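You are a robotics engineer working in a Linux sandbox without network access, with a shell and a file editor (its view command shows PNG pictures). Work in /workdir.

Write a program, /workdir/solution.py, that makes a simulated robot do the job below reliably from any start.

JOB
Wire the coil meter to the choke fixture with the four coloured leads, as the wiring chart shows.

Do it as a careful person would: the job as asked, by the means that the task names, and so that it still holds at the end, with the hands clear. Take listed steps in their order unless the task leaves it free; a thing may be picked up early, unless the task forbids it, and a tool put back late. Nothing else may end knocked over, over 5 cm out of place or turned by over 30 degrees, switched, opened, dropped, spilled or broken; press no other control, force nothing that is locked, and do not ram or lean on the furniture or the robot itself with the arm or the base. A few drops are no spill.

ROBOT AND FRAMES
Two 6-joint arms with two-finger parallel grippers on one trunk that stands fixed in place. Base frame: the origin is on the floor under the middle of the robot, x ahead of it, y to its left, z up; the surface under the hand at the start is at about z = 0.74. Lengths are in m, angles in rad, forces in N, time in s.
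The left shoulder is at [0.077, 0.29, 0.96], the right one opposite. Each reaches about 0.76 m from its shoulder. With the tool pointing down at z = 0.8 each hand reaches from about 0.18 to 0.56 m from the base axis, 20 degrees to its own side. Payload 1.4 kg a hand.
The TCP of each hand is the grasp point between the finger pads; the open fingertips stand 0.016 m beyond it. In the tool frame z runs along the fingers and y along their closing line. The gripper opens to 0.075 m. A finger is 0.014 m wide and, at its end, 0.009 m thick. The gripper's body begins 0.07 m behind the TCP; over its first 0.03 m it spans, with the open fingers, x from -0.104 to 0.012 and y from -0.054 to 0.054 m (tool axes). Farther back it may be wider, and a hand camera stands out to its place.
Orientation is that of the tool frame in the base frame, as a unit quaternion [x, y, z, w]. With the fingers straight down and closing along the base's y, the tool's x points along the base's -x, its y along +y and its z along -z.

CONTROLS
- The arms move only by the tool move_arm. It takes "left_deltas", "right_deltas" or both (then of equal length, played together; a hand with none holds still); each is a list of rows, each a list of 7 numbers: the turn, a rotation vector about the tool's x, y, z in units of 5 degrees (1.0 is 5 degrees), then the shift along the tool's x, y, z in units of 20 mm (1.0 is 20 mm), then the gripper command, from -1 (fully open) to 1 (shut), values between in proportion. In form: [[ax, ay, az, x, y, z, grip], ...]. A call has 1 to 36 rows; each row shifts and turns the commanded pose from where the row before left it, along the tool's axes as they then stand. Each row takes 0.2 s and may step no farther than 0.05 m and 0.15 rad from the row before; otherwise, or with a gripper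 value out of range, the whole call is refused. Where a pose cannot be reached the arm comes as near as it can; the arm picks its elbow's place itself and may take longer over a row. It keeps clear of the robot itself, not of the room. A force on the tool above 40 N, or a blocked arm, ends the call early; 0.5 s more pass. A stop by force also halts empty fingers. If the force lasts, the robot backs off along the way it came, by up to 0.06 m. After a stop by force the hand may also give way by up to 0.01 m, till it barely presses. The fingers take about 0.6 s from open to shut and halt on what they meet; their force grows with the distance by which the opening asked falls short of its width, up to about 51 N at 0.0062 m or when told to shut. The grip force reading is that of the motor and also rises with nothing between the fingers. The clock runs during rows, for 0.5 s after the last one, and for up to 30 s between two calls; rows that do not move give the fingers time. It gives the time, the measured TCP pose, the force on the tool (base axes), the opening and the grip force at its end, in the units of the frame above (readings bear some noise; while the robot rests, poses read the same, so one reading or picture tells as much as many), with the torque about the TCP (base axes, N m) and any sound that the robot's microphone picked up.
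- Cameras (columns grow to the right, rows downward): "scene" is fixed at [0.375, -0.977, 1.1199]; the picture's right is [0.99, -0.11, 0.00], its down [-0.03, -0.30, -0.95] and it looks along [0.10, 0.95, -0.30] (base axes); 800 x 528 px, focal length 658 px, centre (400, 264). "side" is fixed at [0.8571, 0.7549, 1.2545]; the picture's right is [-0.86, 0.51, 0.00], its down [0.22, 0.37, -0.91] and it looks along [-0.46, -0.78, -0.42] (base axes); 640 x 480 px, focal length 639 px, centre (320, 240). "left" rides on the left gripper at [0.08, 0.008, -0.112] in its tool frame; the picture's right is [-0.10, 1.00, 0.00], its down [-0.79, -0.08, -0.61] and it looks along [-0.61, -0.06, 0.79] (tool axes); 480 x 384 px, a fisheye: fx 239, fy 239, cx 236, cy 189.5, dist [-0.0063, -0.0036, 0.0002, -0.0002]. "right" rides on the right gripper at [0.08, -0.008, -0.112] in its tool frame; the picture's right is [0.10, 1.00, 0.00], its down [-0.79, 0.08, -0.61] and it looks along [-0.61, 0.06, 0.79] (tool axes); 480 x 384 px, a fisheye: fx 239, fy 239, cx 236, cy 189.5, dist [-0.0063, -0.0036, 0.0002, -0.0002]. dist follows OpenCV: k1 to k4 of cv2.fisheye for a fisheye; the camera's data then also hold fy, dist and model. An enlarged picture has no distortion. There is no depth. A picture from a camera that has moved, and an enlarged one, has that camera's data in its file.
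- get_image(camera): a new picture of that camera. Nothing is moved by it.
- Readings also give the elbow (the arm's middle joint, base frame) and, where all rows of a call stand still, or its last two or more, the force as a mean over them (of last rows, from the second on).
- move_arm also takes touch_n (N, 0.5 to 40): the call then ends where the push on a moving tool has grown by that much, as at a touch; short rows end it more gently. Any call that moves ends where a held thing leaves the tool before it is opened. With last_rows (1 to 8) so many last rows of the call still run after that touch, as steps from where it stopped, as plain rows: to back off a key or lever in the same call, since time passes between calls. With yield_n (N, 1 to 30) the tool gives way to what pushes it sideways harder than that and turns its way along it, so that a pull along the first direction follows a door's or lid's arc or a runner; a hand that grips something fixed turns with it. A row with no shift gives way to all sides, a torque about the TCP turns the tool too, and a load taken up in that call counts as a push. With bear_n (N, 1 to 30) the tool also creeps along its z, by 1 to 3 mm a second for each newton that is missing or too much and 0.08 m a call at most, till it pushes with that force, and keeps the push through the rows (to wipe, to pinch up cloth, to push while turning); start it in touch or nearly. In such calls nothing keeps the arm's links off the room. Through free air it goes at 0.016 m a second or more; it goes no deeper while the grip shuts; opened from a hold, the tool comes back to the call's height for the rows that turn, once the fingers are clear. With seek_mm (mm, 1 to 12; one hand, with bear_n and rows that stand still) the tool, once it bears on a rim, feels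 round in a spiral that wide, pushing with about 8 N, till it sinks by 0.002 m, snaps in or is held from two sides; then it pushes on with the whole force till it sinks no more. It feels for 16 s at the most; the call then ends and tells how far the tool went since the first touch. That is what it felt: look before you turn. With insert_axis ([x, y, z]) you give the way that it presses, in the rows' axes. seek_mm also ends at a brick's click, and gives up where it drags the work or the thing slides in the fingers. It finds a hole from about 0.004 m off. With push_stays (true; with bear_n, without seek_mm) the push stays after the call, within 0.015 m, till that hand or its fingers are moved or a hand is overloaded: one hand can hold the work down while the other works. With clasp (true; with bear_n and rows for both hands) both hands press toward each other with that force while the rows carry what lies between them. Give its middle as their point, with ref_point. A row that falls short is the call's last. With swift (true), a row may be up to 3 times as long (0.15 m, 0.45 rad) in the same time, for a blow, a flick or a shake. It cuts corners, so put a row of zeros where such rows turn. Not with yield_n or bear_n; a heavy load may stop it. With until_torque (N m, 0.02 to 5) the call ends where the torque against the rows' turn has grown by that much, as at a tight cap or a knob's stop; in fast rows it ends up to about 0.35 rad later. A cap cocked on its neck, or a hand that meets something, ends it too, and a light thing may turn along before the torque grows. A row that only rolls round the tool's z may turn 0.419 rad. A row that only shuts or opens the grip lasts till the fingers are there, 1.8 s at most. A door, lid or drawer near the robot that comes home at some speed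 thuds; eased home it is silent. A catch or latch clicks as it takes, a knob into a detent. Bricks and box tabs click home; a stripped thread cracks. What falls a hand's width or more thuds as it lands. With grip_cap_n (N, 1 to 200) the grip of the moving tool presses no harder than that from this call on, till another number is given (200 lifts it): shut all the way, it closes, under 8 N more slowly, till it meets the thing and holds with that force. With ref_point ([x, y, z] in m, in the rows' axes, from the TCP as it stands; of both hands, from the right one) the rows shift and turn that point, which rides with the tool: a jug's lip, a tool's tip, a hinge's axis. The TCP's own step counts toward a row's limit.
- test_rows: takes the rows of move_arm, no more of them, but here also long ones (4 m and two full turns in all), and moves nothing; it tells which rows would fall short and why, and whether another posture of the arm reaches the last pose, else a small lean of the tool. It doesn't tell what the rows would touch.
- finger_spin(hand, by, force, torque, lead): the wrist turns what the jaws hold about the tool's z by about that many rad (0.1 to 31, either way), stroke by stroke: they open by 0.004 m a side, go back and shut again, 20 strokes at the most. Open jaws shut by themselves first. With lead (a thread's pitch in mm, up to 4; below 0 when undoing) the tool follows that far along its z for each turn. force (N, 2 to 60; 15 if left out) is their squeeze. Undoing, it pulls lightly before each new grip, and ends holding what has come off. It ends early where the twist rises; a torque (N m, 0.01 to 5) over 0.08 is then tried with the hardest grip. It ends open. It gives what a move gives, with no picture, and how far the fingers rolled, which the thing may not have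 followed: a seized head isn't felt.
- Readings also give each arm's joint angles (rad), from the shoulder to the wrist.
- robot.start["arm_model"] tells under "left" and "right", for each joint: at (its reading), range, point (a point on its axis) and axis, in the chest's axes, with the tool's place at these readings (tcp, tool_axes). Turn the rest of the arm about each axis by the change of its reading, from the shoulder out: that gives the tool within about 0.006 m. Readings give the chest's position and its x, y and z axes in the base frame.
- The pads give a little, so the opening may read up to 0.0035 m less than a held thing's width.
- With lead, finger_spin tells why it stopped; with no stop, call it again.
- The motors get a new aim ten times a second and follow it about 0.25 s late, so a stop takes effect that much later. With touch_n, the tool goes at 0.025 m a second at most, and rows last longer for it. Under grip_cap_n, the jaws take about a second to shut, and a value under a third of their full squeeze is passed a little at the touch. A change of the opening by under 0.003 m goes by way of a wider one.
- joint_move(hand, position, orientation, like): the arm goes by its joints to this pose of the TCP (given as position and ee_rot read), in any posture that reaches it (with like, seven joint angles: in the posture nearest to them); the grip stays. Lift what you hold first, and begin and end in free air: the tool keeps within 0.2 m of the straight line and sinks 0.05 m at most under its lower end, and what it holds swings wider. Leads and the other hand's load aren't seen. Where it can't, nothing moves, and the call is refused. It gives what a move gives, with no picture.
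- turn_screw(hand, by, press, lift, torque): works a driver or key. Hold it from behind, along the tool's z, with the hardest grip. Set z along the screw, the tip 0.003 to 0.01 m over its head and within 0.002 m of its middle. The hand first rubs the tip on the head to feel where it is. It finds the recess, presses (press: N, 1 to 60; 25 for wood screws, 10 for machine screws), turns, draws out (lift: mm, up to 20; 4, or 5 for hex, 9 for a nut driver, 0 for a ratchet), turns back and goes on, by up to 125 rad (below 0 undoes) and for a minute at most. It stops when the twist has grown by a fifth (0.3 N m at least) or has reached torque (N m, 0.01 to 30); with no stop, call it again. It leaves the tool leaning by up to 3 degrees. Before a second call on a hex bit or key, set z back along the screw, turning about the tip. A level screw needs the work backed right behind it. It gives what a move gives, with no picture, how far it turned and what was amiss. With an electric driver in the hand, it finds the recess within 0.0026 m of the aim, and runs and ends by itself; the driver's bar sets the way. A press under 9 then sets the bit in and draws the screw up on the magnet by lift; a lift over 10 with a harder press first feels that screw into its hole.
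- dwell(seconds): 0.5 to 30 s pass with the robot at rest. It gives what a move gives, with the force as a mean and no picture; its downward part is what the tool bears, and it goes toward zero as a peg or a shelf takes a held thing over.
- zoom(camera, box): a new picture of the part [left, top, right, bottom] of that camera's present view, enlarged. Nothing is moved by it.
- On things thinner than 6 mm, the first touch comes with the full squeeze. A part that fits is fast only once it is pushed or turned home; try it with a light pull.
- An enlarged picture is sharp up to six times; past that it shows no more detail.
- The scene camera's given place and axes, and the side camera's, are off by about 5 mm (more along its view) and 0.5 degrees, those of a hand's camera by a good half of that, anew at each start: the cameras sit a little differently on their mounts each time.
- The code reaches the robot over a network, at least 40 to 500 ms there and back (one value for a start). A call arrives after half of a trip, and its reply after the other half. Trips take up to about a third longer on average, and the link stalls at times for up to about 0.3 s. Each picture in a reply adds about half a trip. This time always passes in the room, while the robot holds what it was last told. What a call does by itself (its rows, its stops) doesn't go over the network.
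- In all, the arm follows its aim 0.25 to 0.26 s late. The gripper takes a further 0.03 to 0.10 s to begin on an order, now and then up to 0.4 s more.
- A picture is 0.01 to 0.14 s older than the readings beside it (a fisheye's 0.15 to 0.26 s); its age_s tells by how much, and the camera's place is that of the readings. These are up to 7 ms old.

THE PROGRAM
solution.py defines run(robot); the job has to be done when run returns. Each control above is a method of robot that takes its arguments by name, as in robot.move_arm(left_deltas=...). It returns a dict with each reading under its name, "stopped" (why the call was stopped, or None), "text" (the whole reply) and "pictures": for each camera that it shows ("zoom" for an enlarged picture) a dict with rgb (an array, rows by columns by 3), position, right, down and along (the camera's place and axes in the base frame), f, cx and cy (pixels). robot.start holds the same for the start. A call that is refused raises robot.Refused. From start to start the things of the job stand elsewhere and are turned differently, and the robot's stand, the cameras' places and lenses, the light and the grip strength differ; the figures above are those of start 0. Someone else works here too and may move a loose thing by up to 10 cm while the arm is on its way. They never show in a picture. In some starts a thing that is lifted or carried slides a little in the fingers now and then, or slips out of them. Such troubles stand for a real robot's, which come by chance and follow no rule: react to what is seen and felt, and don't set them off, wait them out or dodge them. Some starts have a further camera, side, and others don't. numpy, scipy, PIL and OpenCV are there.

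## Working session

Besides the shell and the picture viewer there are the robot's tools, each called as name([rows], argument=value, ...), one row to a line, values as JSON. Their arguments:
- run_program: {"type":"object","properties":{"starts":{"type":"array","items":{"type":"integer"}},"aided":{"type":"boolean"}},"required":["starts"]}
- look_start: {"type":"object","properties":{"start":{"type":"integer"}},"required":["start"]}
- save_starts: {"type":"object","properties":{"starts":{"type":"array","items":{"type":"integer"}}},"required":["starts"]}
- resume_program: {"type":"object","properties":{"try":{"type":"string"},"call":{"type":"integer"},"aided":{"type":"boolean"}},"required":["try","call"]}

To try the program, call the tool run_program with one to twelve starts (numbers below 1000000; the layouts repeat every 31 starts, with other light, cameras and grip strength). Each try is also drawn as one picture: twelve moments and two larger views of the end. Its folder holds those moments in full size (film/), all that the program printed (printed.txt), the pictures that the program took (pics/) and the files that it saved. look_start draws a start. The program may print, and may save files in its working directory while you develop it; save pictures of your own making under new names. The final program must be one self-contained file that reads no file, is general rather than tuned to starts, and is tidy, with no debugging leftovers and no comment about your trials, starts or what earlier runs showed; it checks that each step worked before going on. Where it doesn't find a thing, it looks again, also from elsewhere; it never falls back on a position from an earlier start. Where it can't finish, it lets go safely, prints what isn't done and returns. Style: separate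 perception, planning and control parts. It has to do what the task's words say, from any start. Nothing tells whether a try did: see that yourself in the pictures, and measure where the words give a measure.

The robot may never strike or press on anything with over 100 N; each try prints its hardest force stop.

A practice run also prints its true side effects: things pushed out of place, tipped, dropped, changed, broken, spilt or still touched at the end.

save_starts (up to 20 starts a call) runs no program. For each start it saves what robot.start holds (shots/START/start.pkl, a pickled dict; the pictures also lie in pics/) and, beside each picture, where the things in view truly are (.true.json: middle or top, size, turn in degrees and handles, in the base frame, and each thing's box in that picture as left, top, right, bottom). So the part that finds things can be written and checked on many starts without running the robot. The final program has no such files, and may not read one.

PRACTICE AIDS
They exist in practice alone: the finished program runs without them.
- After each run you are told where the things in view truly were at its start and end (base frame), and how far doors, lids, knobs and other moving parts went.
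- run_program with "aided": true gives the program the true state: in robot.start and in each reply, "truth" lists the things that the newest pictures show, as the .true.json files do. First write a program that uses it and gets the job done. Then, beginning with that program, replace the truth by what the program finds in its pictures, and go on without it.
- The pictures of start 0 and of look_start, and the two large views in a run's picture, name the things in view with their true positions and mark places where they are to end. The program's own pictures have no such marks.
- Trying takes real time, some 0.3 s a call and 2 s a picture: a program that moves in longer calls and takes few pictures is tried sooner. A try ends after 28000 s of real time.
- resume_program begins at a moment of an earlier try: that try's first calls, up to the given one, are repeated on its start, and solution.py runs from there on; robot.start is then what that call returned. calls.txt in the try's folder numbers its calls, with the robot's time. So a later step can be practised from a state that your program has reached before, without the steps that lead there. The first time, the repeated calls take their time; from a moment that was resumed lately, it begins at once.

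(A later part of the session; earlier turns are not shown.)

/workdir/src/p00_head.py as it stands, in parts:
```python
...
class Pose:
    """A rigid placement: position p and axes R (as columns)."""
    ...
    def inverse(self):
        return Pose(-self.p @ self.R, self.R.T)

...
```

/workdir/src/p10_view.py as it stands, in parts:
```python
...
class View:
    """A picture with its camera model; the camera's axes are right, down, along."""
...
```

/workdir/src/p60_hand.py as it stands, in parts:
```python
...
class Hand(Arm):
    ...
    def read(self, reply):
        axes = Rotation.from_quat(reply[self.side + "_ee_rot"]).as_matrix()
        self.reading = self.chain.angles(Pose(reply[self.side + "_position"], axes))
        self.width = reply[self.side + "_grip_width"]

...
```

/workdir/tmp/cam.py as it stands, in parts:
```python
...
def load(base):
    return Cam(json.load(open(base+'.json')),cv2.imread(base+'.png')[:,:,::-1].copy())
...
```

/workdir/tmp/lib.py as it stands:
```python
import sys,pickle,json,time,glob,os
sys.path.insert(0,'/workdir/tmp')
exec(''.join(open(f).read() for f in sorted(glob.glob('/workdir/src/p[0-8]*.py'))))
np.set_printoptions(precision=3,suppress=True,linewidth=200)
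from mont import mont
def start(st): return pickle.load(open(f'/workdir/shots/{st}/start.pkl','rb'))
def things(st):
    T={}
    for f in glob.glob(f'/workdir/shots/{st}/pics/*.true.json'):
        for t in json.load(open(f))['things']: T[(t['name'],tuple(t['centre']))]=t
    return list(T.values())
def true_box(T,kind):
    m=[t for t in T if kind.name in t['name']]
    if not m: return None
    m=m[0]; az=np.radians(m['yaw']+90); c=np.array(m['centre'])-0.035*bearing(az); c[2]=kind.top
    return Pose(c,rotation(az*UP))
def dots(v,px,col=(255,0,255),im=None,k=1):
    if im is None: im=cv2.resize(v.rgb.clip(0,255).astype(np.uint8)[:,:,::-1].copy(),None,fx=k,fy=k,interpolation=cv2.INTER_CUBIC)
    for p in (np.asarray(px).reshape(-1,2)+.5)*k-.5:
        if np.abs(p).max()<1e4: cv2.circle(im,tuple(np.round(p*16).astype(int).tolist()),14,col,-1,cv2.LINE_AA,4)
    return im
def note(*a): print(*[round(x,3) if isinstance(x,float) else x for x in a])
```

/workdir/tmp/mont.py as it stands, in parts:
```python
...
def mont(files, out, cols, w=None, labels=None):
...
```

```bash
cd /workdir/runs; cut -c1-230 012_start2/log.txt | head -90
```

```text
#1 0s camera left [80.7 8.4 -111.1] [81.1 7.8 -110.6]
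#3 0s observe left meter True 343 [0.0 -0.0 -0.0 -0.3 -1.9 -0.2] 0.088 [0.086 -0.147 0.274 -0.499 0.157 -0.033] [0.405 0.173 0.095]
#4 0s camera right [80.2 -7.8 -111.8] [78.7 -7.7 -110.6]
#6 0s observe right fixture True 347 [0.1 0.0 -0.1 1.5 -5.5 0.6] 0.768 [0.4 -0.6 0.6 -1.4 0.9 -0.1] [0.365 -0.069 0.015]
#6 0s go_to_see left [0.365 -0.069 0.774] [0.318 -0.047 0.879]
#7 7s play right 15 [0.228 -0.501 0.989] lag [-2.9 -11.0 6.9 -2.9 -7.2 -8.2] F (0.000 -0.700 1.300) w 0.075 
#8 10s play left 10 [0.319 -0.048 0.881] lag [2.4 5.4 5.4 -2.8 4.4 0.5] F (-0.300 0.300 0.500) w 0.075 
#9 10s observe left fixture False 352 [-0.3 0.5 -0.5 5.7 -1.5 2.4] 5.6 [0.0 1.0 -1.0 0.2 0.4 -5.0] [0.364 -0.071 0.004]
#9 10s go_to_see left [0.408 0.169 0.788] [0.357 0.178 0.893]
#10 13s play left 10 [0.355 0.177 0.893] lag [-8.0 2.4 9.3 -12.0 -5.3 -2.9] F (1.300 -0.500 0.000) w 0.075 
#11 13s observe left meter False 352 [-0.1 -0.1 -0.2 -3.2 -1.8 -5.3] 0.895 [-0.1 1.0 -0.9 -0.0 0.2 -5.4] [0.409 0.167 0.006]
#11 13s go_to_see left [0.305 0.432 0.740] [0.248 0.418 0.945]
#12 17s play left 11 [0.249 0.418 0.943] lag [-10.1 -3.4 -4.0 6.0 -8.2 -10.3] F (0.400 -0.500 0.700) w 0.075 
#13 17s noticed red ()
#13 17s noticed yellow (([0.298 0.499 0.746] -165.0) ([0.310 0.457 0.746] -165.0))
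#13 17s noticed blue (([0.254 0.377 0.746] 180.0) ([0.255 0.333 0.746] 180.0))
#13 17s noticed green ()
#14 17s camera left [81.1 7.8 -110.6] [81.0 7.7 -110.4]
#14 17s go_to_see right [0.409 0.167 0.788] [0.362 0.144 0.893]
#15 20s play left 9 [0.225 0.499 0.990] lag [-4.7 4.5 -7.5 5.4 0.7 3.1] F (-0.300 -0.600 0.400) w 0.075 
#16 26s play right 24 [0.361 0.144 0.899] lag [0.8 12.0 -3.7 0.9 4.8 3.3] F (-0.200 0.900 0.000) w 0.075 
#17 26s observe right meter False 352 [0.4 0.3 -1.1 3.2 -6.7 4.5] 5.3 [0.4 1.1 -1.4 -0.7 0.8 0.3] [0.408 0.171 0.013]
#17 26s go_to_see right [0.367 -0.067 0.774] [0.318 -0.083 0.879]
#18 29s play right 11 [0.319 -0.083 0.880] lag [-0.6 9.7 5.9 -9.0 0.2 -0.6] F (0.000 -0.500 1.100) w 0.075 
#19 29s observe right fixture False 352 [-0.4 0.5 0.0 7.2 -4.4 7.3] 3.0 [0.586 1.043 -1.111 -1.141 0.722 0.252] [0.369 -0.065 0.006]
#19 29s go_to_see right [0.305 -0.328 0.740] [0.246 -0.325 0.945]
#20 33s play right 11 [0.247 -0.325 0.943] lag [-4.1 -4.9 2.8 4.7 -5.8 -8.3] F (1.400 -0.300 -0.800) w 0.075 
#21 33s noticed red (([0.252 -0.183 0.746] 172.5) ([0.254 -0.141 0.746] 172.5))
#21 33s noticed yellow (([0.207 -0.443 0.746] 82.5) ([0.206 -0.531 0.746] -97.5))
#21 33s noticed blue ()
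#21 33s noticed green (([0.332 -0.416 0.746] 165.0) ([0.341 -0.373 0.746] 165.0))
#22 33s camera right [78.7 -7.7 -110.6] [78.8 -7.7 -110.6]
#22 33s wiring {'red': ['A', '2'], 'yellow': ['B', '1'], 'blue': ['D', '4'], 'green': ['E', '5']}
#22 33s go_to_see right [0.205 -0.458 0.746] [0.202 -0.456 0.845]
#23 37s play right 8 [0.202 -0.457 0.845] lag [-3.5 -1.5 5.3 -6.2 -8.9 -1.3] F (0.700 0.100 0.700) w 0.075 
#24 37s noticed red (([0.306 -0.193 0.746] 142.5) ([0.244 -0.194 0.746] 180.0))
#24 37s noticed blue ()
#24 37s noticed green (([0.331 -0.376 0.746] 165.0))
#24 37s noticed yellow (([0.197 -0.455 0.746] 97.5) ([0.201 -0.532 0.746] -82.5))
#25 37s track yellow 0.267 [-1.111 -1.237 0.048] [0.196 -0.456 0.747] 103.5 -0.158
#25 37s track yellow 0.360 [-1.7 -3.6 -1.0] [0.200 -0.536 0.746] -88.6 -0.162
#25 37s go_to_see right [0.208 -0.516 0.746] [0.205 -0.515 0.845]
#26 40s play right 5 [0.205 -0.513 0.845] lag [-4.9 3.6 -6.7 2.1 -7.2 -2.1] F (-0.100 1.000 -0.500) w 0.075 
#27 40s noticed red ()
#27 40s noticed blue ()
#27 40s noticed green (([0.320 -0.422 0.746] 172.5) ([0.328 -0.377 0.746] 165.0))
#27 40s noticed yellow (([0.195 -0.447 0.746] 97.5) ([0.197 -0.535 0.746] -97.5))
#28 40s track yellow 0.465 [2.3 -0.7 0.9] [0.198 -0.448 0.747] 91.4 0.092
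#29 40s track yellow 0.279 [-0.511 0.116 0.456] [0.196 -0.535 0.747] -100.5 -0.075
#29 40s go_to_see left [0.308 0.434 0.740] [0.256 0.421 0.936]
#30 43s play right 7 [0.227 -0.501 0.989] lag [5.1 -7.8 -3.9 4.1 1.1 3.2] F (-0.800 0.200 -1.600) w 0.075 
#31 45s play left 9 [0.257 0.422 0.938] lag [3.4 -6.9 8.8 -7.1 -2.7 -3.3] F (-0.200 0.800 0.000) w 0.075 
#32 45s noticed red ()
#32 45s noticed blue (([0.251 0.334 0.746] 180.0) ([0.250 0.378 0.746] 180.0))
#32 45s noticed green ()
#32 45s noticed yellow (([0.305 0.458 0.746] -165.0) ([0.293 0.500 0.746] -165.0))
#33 45s track yellow 0.977 [-0.282 -0.391 0.908] [0.305 0.457 0.747] -163.8 1.292
#33 45s track yellow 0.977 [0.326 -0.733 0.876] [0.293 0.500 0.747] -163.6 1.914
#33 45s PICK yellow fixture (left [0.305 0.457 0.747] (-0.559 False) None) (([0.306 0.493 0.746] -75.0 90) ([0.318 0.450 0.746] -75.0 90))
#34 49s play left 10 [0.326 0.463 0.803] lag [1.3 10.5 -8.5 8.3 2.7 3.4] F (-0.900 -0.500 0.500) w 0.030 
#35 49s track yellow 1.000 [-3.9 -1.8 -1.6] [0.301 0.456 0.746] -164.1 -0.360
#35 49s take -4.2 0.209 47.5 0.444
#36 51s play left 4 [0.322 0.462 0.773] lag [2.2 7.8 3.4 -4.5 4.1 -0.3] F (0.100 0.400 0.300) w 0.030 
#37 51s track yellow 1.000 [0.036 0.386 0.279] [0.301 0.456 0.746] -164.0 -0.565
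#37 51s take -0.237 -0.179 17.0 0.235
#38 53s play left 4 [0.322 0.461 0.760] lag [0.5 12.2 5.2 -17.6 2.0 0.1] F (0.400 0.300 3.8) w 0.030 
#39 53s track yellow 1.000 [0.048 -0.137 -0.180] [0.301 0.456 0.746] -164.0 -0.279
#39 53s take 0.796 -0.426 3.7 0.463
#40 55s play left 2 [0.321 0.462 0.759] lag [-4.0 16.3 7.0 -30.9 -5.5 -8.0] F (-1.300 -0.500 4.7) w 0.030 
#41 55s track yellow 1.000 [-0.142 0.126 -0.178] [0.301 0.456 0.746] -164.0 -0.196
#41 55s take 0.831 -0.351 3.7 0.426
#42 56s play left 2 [0.321 0.462 0.759] lag [-2.9 19.5 10.9 -46.1 -5.7 -10.0] F (2.1 0.500 3.9) w 0.030 
#43 56s track yellow 1.000 [-0.202 0.333 -0.112] [0.301 0.456 0.746] -163.8 -0.271
#43 56s take 0.833 -0.346 3.7 0.458
#44 58s play left 2 [0.321 0.462 0.759] lag [-2.6 25.2 10.8 -57.3 -5.8 -11.7] F (2.3 -0.100 5.5) w 0.030 
#45 58s track yellow 0.988 [-0.048 0.139 -0.264] [0.301 0.457 0.745] -163.7 -0.343
#45 58s take 0.876 -0.316 3.7 0.311
#46 59s play left 2 [0.321 0.462 0.759] lag [-3.9 25.0 19.3 -77.1 -8.1 -12.2] F (-0.300 -0.900 7.4) w 0.030 
#47 59s track yellow 1.000 [-0.116 0.092 -0.124] [0.301 0.457 0.745] -163.8 -0.295
#47 59s take 0.765 -0.307 3.8 0.677
#48 61s play left 2 [0.321 0.462 0.759] lag [-4.6 32.0 18.4 -86.9 -8.0 -12.3] F (0.300 -0.800 7.5) w 0.030 
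#49 61s track yellow 0.988 [0.332 0.019 -0.155] [0.301 0.457 0.745] -163.8 -0.246
#49 61s take 0.887 -0.278 3.7 0.212
#50 62s play left 2 [0.321 0.462 0.758] lag [-4.6 37.0 13.4 -96.0 -6.8 -11.7] F (-1.600 -1.300 9.7) w 0.030 
#51 62s track yellow 0.988 [0.069 -0.059 -0.411] [0.301 0.457 0.745] -163.8 -0.256
#51 62s take 0.848 -0.241 3.8 0.356
#52 64s play left 2 [0.321 0.462 0.758] lag [-5.0 40.7 17.2 -98.9 -7.9 -11.7] F (-0.300 -1.000 8.3) w 0.030 
#53 65s play left 5 [0.317 0.461 0.763] lag [-0.9 -8.7 -3.7 -7.3 -3.7 -2.5] F (0.900 0.000 -0.400) w 0.030 
#53 65s go_to_see left [0.315 0.461 0.745] [0.312 0.460 0.843]
#54 68s play left 10 [0.318 0.463 0.845] lag [-3.2 -12.2 9.7 -8.0 -5.7 -6.5] F (0.800 0.300 -0.200) w 0.030 
```

```bash
cd /workdir/runs; for s in 2 1; do echo == $s; grep -E "PICK|take|track|play" 012_start$s/log.txt | awk '/PICK/{if(last)print "    ",lt,"|",last; print substr($0,1,150); last=""} /take/{last=$0; lt=tr} /track/{tr=$4" "$5" "$9" "$10" "$11}' | awk 'NR%8==1||NR%8==2' | head -44; done
```

```text
== 2
#33 45s PICK yellow fixture (left [0.305 0.457 0.747] (-0.559 False) None) (([0.306 0.493 0.746] -75.0 90) ([0.318 0.450 0.746] -75.0 90))
     yellow 0.988 [0.301 0.457 0.745] | #51 62s take 0.848 -0.241 3.8 0.356
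#125 135s PICK yellow fixture (left [0.304 0.459 0.747] (-0.559 False) None) (([0.306 0.493 0.746] -75.0 90) ([0.318 0.450 0.746] -75.0 90))
     yellow 1.000 [0.301 0.457 0.745] | #143 152s take 0.133 -0.256 3.5 0.221
#217 227s PICK yellow meter (left [0.304 0.459 0.748] (-0.559 False) None) (([0.306 0.493 0.746] -75.0 90) ([0.318 0.450 0.746] -75.0 90))
     yellow 1.000 [0.301 0.457 0.745] | #235 244s take 0.183 0.103 3.8 0.264
#309 318s PICK yellow meter (left [0.304 0.459 0.748] (-0.559 False) None) (([0.306 0.493 0.746] -75.0 90) ([0.318 0.450 0.746] -75.0 90))
     yellow 1.000 [0.301 0.457 0.745] | #327 335s take 0.521 -0.204 3.7 0.244
#403 410s PICK green fixture (right [0.342 -0.374 0.741] (-0.559 False) None) (([0.345 -0.374 0.746] -103.0 90) ([0.335 -0.417 0.746] -103.0 90))
     green 0.884 [0.339 -0.372 0.740] | #421 427s take 0.874 -0.424 5.8 0.688
#497 502s PICK green fixture (right [0.343 -0.375 0.742] (-0.559 False) None) (([0.345 -0.374 0.746] -103.0 90) ([0.335 -0.417 0.746] -103.0 90))
     green 0.930 [0.338 -0.372 0.738] | #515 519s take 1.147 -1.178 7.9 0.833
#591 597s PICK green meter (right [0.343 -0.375 0.742] (-0.559 False) None) (([0.345 -0.374 0.746] -103.0 90) ([0.335 -0.417 0.746] -103.0 90))
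     green 0.826 [0.338 -0.373 0.740] | #609 614s take 0.378 0.283 5.7 0.274
#684 689s PICK green meter (right [0.343 -0.374 0.742] (-0.559 False) None) (([0.345 -0.374 0.746] -103.0 90) ([0.335 -0.417 0.746] -103.0 90))
     green 0.849 [0.339 -0.372 0.739] | #702 706s take 0.963 -0.418 6.7 0.727
#778 784s PICK blue meter (left [0.252 0.332 0.745] (-0.559 False) None) (([0.262 0.367 0.746] -88.0 90) ([0.263 0.323 0.746] -88.0 90))
     blue 0.837 [0.249 0.329 0.744] | #796 800s take 0.193 0.193 3.7 0.174
#870 874s PICK blue meter (left [0.253 0.331 0.744] (-0.559 False) None) (([0.262 0.367 0.746] -88.0 90) ([0.263 0.323 0.746] -88.0 90))
     blue 0.802 [0.247 0.329 0.744] | #888 891s take -0.869 0.398 3.8 0.430
#962 968s PICK blue fixture (left [0.253 0.331 0.744] (-0.559 False) None) (([0.262 0.367 0.746] -88.0 90) ([0.263 0.323 0.746] -88.0 90))
     blue 0.756 [0.249 0.329 0.744] | #980 986s take -0.488 0.271 3.3 0.152
#1054 1062s PICK blue fixture (left [0.253 0.331 0.744] (-0.559 False) None) (([0.262 0.367 0.746] -88.0 90) ([0.263 0.323 0.746] -88.0 90))
     blue 0.802 [0.248 0.331 0.744] | #1072 1080s take -0.143 -0.349 4.4 0.356
#1147 1160s PICK red fixture (right [0.258 -0.135 0.745] (0.000 False) ([0.270 -0.227 0.746] 165.0)) (([0.262 -0.137 0.746] -95.0 90) ([0.258 -0.181 0
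     red 0.872 [0.259 -0.133 0.740] | #1165 1178s take 0.646 0.176 3.7 0.544
#1239 1250s PICK red fixture (right [0.259 -0.132 0.744] (0.000 False) ([0.270 -0.227 0.746] 165.0)) (([0.262 -0.137 0.746] -95.0 90) ([0.258 -0.181 0
     red 0.849 [0.258 -0.132 0.740] | #1257 1267s take -0.483 -0.171 3.7 0.366
#1331 1337s PICK red meter (right [0.259 -0.132 0.745] (0.000 False) ([0.270 -0.227 0.746] 165.0)) (([0.262 -0.137 0.746] -95.0 90) ([0.258 -0.181 0.7
     red 0.814 [0.257 -0.132 0.741] | #1349 1355s take -1.290 -0.024 3.2 0.276
#1423 1425s PICK red meter (right [0.259 -0.132 0.745] (0.000 False) ([0.270 -0.227 0.746] 165.0)) (([0.262 -0.137 0.746] -95.0 90) ([0.258 -0.181 0.7
     red 0.826 [0.258 -0.133 0.740] | #1441 1442s take -4.3 2.9 6.1 0.899
== 1
#33 40s PICK yellow fixture (left [0.408 0.370 0.747] (0.000 False) ([0.362 0.353 0.746] 165.0)) (([0.425 0.413 0.746] -101.0 90) ([0.417 0.370 0.746]
     yellow 0.837 [0.406 0.370 0.744] | #39 46s take 1.220 0.010 0.043 0.181
#120 111s PICK yellow fixture (left [0.362 0.353 0.745] (-0.559 False) None) (([0.425 0.414 0.747] -99.0 90) ([0.371 0.351 0.746] -103.0 90))
     yellow 1.000 [0.357 0.353 0.743] | #138 125s take 0.018 -0.632 3.9 0.205
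#216 188s PICK yellow meter (left [0.361 0.353 0.746] (-0.559 False) None) (([0.425 0.414 0.747] -99.0 90) ([0.371 0.351 0.746] -103.0 90))
     yellow 1.000 [0.357 0.352 0.743] | #234 202s take 0.314 -0.033 3.7 0.220
#312 266s PICK yellow meter (left [0.362 0.353 0.746] (-0.559 False) None) (([0.425 0.414 0.747] -99.0 90) ([0.371 0.351 0.746] -103.0 90))
     yellow 1.000 [0.357 0.353 0.743] | #330 280s take -0.346 -0.422 3.8 0.193
#408 346s PICK green fixture (right [0.279 -0.447 0.744] (-0.559 False) None) (([0.305 -0.439 0.746] -92.0 90) ([0.303 -0.483 0.746] -92.0 90))
     green 0.930 [0.273 -0.447 0.740] | #426 359s take 0.337 0.914 6.9 0.636
#503 423s PICK green fixture (right [0.278 -0.447 0.744] (-0.559 False) None) (([0.305 -0.439 0.746] -92.0 90) ([0.303 -0.483 0.746] -92.0 90))
     green 0.919 [0.273 -0.446 0.740] | #521 436s take 1.365 0.710 7.0 0.773
#597 498s PICK green meter (right [0.278 -0.448 0.744] (-0.559 False) None) (([0.305 -0.439 0.746] -92.0 90) ([0.303 -0.483 0.746] -92.0 90))
     green 0.930 [0.273 -0.448 0.739] | #615 512s take -0.001 0.686 7.2 0.288
#690 576s PICK green meter (right [0.278 -0.447 0.744] (-0.559 False) None) (([0.305 -0.439 0.746] -92.0 90) ([0.303 -0.483 0.746] -92.0 90))
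     green 0.930 [0.273 -0.447 0.740] | #708 590s take -0.162 0.068 6.4 0.299
#784 658s PICK blue meter (left [0.398 0.218 0.743] (0.000 False) ([0.362 0.203 0.746] -165.0)) (([0.429 0.255 0.746] -120.0 90) ([0.408 0.216 0.746] 
     blue 0.826 [0.394 0.216 0.738] | #798 670s take -0.511 1.372 18.2 0.311
#862 722s PICK blue meter (left [0.397 0.218 0.743] (0.000 False) ([0.362 0.203 0.746] -165.0)) (([0.429 0.255 0.746] -120.0 90) ([0.408 0.216 0.746] 
     blue 0.849 [0.395 0.216 0.739] | #874 732s take -1.504 1.159 18.2 0.481
#939 790s PICK blue fixture (left [0.389 0.201 0.746] (0.000 False) ([0.362 0.203 0.746] -165.0)) (([0.429 0.255 0.747] -120.0 90) ([0.401 0.203 0.749
     blue 0.837 [0.387 0.200 0.746] | #945 796s take -3.0 1.347 14.7 1.151
#985 831s PICK blue fixture (left [0.390 0.201 0.747] (0.000 False) ([0.362 0.203 0.746] -165.0)) (([0.429 0.255 0.747] -120.0 90) ([0.401 0.203 0.749
     blue 0.744 [0.388 0.201 0.745] | #989 836s take -1.039 0.309 16.9 0.342
#1029 877s PICK red fixture (right [0.371 -0.363 0.745] (-0.559 False) None) (([0.385 -0.308 0.746] -77.0 90) ([0.396 -0.351 0.746] -77.0 90))
     red 1.000 [0.368 -0.365 0.742] | #1047 891s take -0.218 0.571 4.4 0.205
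#1121 958s PICK red fixture (right [0.371 -0.364 0.745] (-0.559 False) None) (([0.385 -0.308 0.746] -77.0 90) ([0.396 -0.351 0.746] -77.0 90))
     red 1.000 [0.368 -0.366 0.742] | #1139 972s take -1.657 0.990 4.0 0.624
#1213 1036s PICK red meter (right [0.371 -0.364 0.745] (-0.559 False) None) (([0.385 -0.308 0.746] -77.0 90) ([0.396 -0.351 0.746] -77.0 90))
     red 0.977 [0.369 -0.364 0.742] | #1231 1050s take 0.816 0.873 4.3 0.505
#1305 1115s PICK red meter (right [0.371 -0.365 0.745] (-0.559 False) None) (([0.384 -0.308 0.747] -76.0 90) ([0.396 -0.351 0.746] -77.0 90))
     red 0.988 [0.369 -0.365 0.742] | #1323 1129s take 1.301 1.198 4.5 0.550
```

```bash
cd /workdir/runs/012_start2; python -c "
import cv2,sys;sys.path.insert(0,'/workdir/tmp');from mont import mont
import glob
mont([cv2.imread(glob.glob(f'pics/{n:03d}_*.png')[0]) for n in (13,21,24,25,33,35,37,41)],'/workdir/tmp/a.png',4)"
```

```text
Traceback (most recent call last):
  File "<string>", line 4, in <module>
    mont([cv2.imread(glob.glob(f'pics/{n:03d}_*.png')[0]) for n in (13,21,24,25,33,35,37,41)],'/workdir/tmp/a.png',4)
                     ~~~~~~~~~~~~~~~~~~~~~~~~~~~~~~~~^^^
IndexError: list index out of range
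```

View /workdir/tmp/a.png

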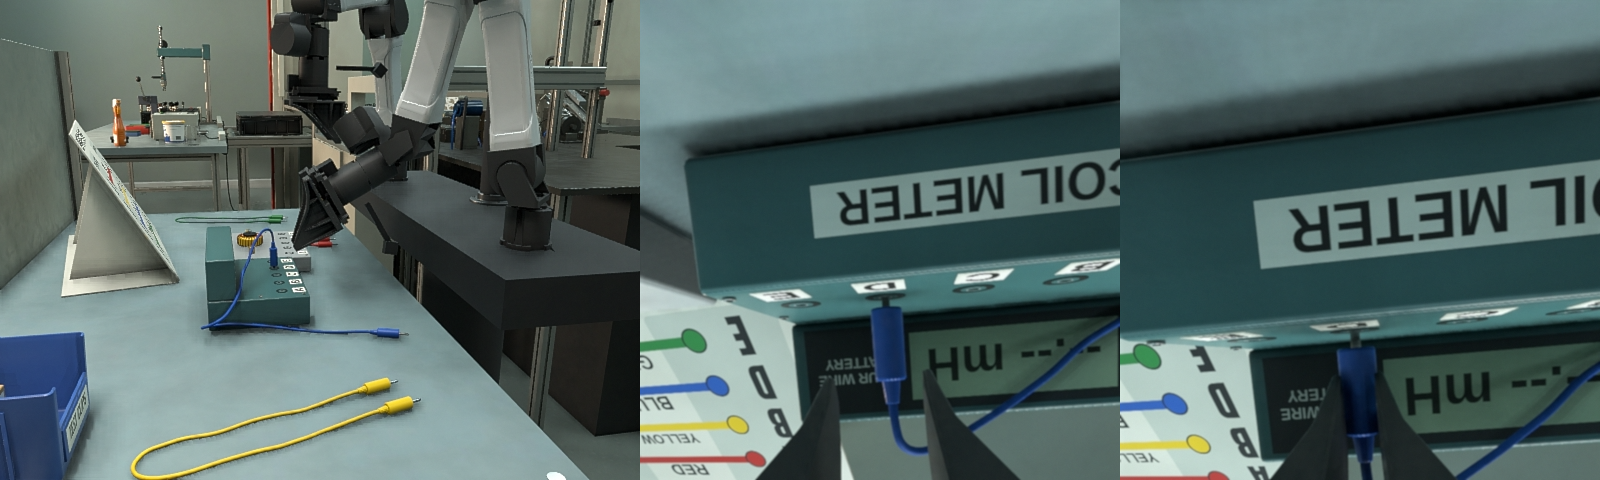

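```bash
cd /workdir/runs/012_start2; ls pics | wc -l; ls pics | grep png | head -5;  ls pics | grep png | tail -3; ls pics | grep png | cut -d_ -f1 | sort -n | tr '\n' ' ' | cut -c1-600; head -12 calls.txt; du -sh .
```

```text
1468
000_left.png
000_right.png
000_scene.png
000_side.png
001_zoom.png
995_zoom.png
997_zoom.png
999_zoom.png
000 000 000 000 001 002 003 004 005 006 010 013 015 016 021 023 026 027 029 030 033 034 035 039 040 042 045 047 049 051 054 056 058 060 065 066 069 072 074 076 078 081 083 085 087 092 093 096 098 100 103 105 107 109 112 114 119 120 122 124 127 129 131 133 135 138 140 145 146 148 150 153 155 157 159 161 163 166 170 171 174 176 178 180 183 185 187 189 191 196 197 199 201 204 206 208 210 212 214 216 221 222 224 226 229 231 233 235 237 239 241 246 247 249 251 254 256 258 260 262 264 266 271 272 274 276 278 280 282 284 287 289 291 295 296 298 301 303 305 307 309 311 313 315 320 321 323 325 327 329 
1 0.1 s zoom
2 0.7 s get_image
3 1.4 s zoom
4 1.9 s zoom
5 2.4 s get_image
6 3.2 s zoom
7 7.2 s move_arm
8 9.9 s move_arm
9 10.1 s zoom
10 13.2 s move_arm
11 13.4 s zoom
12 16.7 s move_arm
174M	.
```

```bash
cd /workdir/tmp; cat >> lib.py <<'E'
class Run:
    def __init__(s,name):
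        s.dir=glob.glob(f'/workdir/runs/*{name}')[0] if not os.path.isdir(f'/workdir/runs/{name}') else f'/workdir/runs/{name}'
        calls=[int(l.split()[0]) for l in open(s.dir+'/calls.txt') if l.split()[-1] in ('zoom','get_image')]
        files=sorted([f for f in glob.glob(s.dir+'/pics/*.png') if not os.path.basename(f).startswith('000')],key=lambda f:int(os.path.basename(f).split('_')[0]))
        s.files=dict(zip(calls,files)); s.rec={}
        with open(s.dir+'/views.pkl','rb') as f:
            while True:
                try: r=pickle.load(f)
                except EOFError: break
                s.rec[r['call']]=r
        s.log=open(s.dir+'/log.txt').read().split('\n')
    def img(s,n): return cv2.imread(s.files[n])
    def view(s,n):
        d=json.load(open(s.files[n][:-4]+'.json')); d['rgb']=s.img(n)[:,:,::-1]
        v=View(d)
        if n in s.rec: v.pose=Pose(s.rec[n]['p'],s.rec[n]['R'])
        return v
    def tool(s,n): r=s.rec[n]; return Pose(r['p'],r['R'])@Pose(*r['mount']).inverse()
    def show(s,ns,out='a.png',cols=4,scale=1.0):
        T=[]
        for n in ns:
            n=min((k for k in s.files if k>=n),default=max(s.files)); im=s.img(n); cv2.putText(im,str(n),(5,25),0,.9,(255,0,255),2); T.append(cv2.resize(im,None,fx=scale,fy=scale,interpolation=cv2.INTER_AREA))
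        mont(T,'/workdir/tmp/'+out,cols)
E
cat > show.py <<'E'
from lib import *
a=sys.argv[2:]; sc=1.0
if '.' in a[-1]: sc=float(a.pop())
Run(sys.argv[1]).show([int(x) for x in a],cols=4 if sc>.7 else 6,scale=sc)
E
cat mont.py; cat ../runs/012_start2/pics/001_zoom.json; python show.py 012_start2 13 21 24 25 33 41 421 1165 0.8
```

```text
import cv2, numpy as np, sys
def mont(files, out, cols, w=None, labels=None):
    ims=[cv2.imread(f) if isinstance(f,str) else f for f in files]
    if w is None: w=ims[0].shape[1]
    h=max(int(i.shape[0]*w/i.shape[1]) for i in ims)
    rows=(len(ims)+cols-1)//cols
    M=np.zeros((rows*h,cols*w,3),np.uint8)
    for k,i in enumerate(ims):
        r=cv2.resize(i,(w,int(i.shape[0]*w/i.shape[1])),interpolation=cv2.INTER_AREA if w<i.shape[1] else cv2.INTER_CUBIC)
        if labels is not None: cv2.putText(r,str(labels[k]),(4,16),0,0.55,(0,255,255),2)
        M[k//cols*h:k//cols*h+r.shape[0],k%cols*w:k%cols*w+w]=r
    cv2.imwrite(out,M)
{"position": [0.2065, 0.1791, 1.1004], "right": [0.0967, 0.9953, -0.0041], "down": [0.7874, -0.0739, 0.6119], "along": [0.6088, -0.0624, -0.7909], "f": 305.9, "cx": 244.5, "cy": 257.1, "age_s": 0.205}
```

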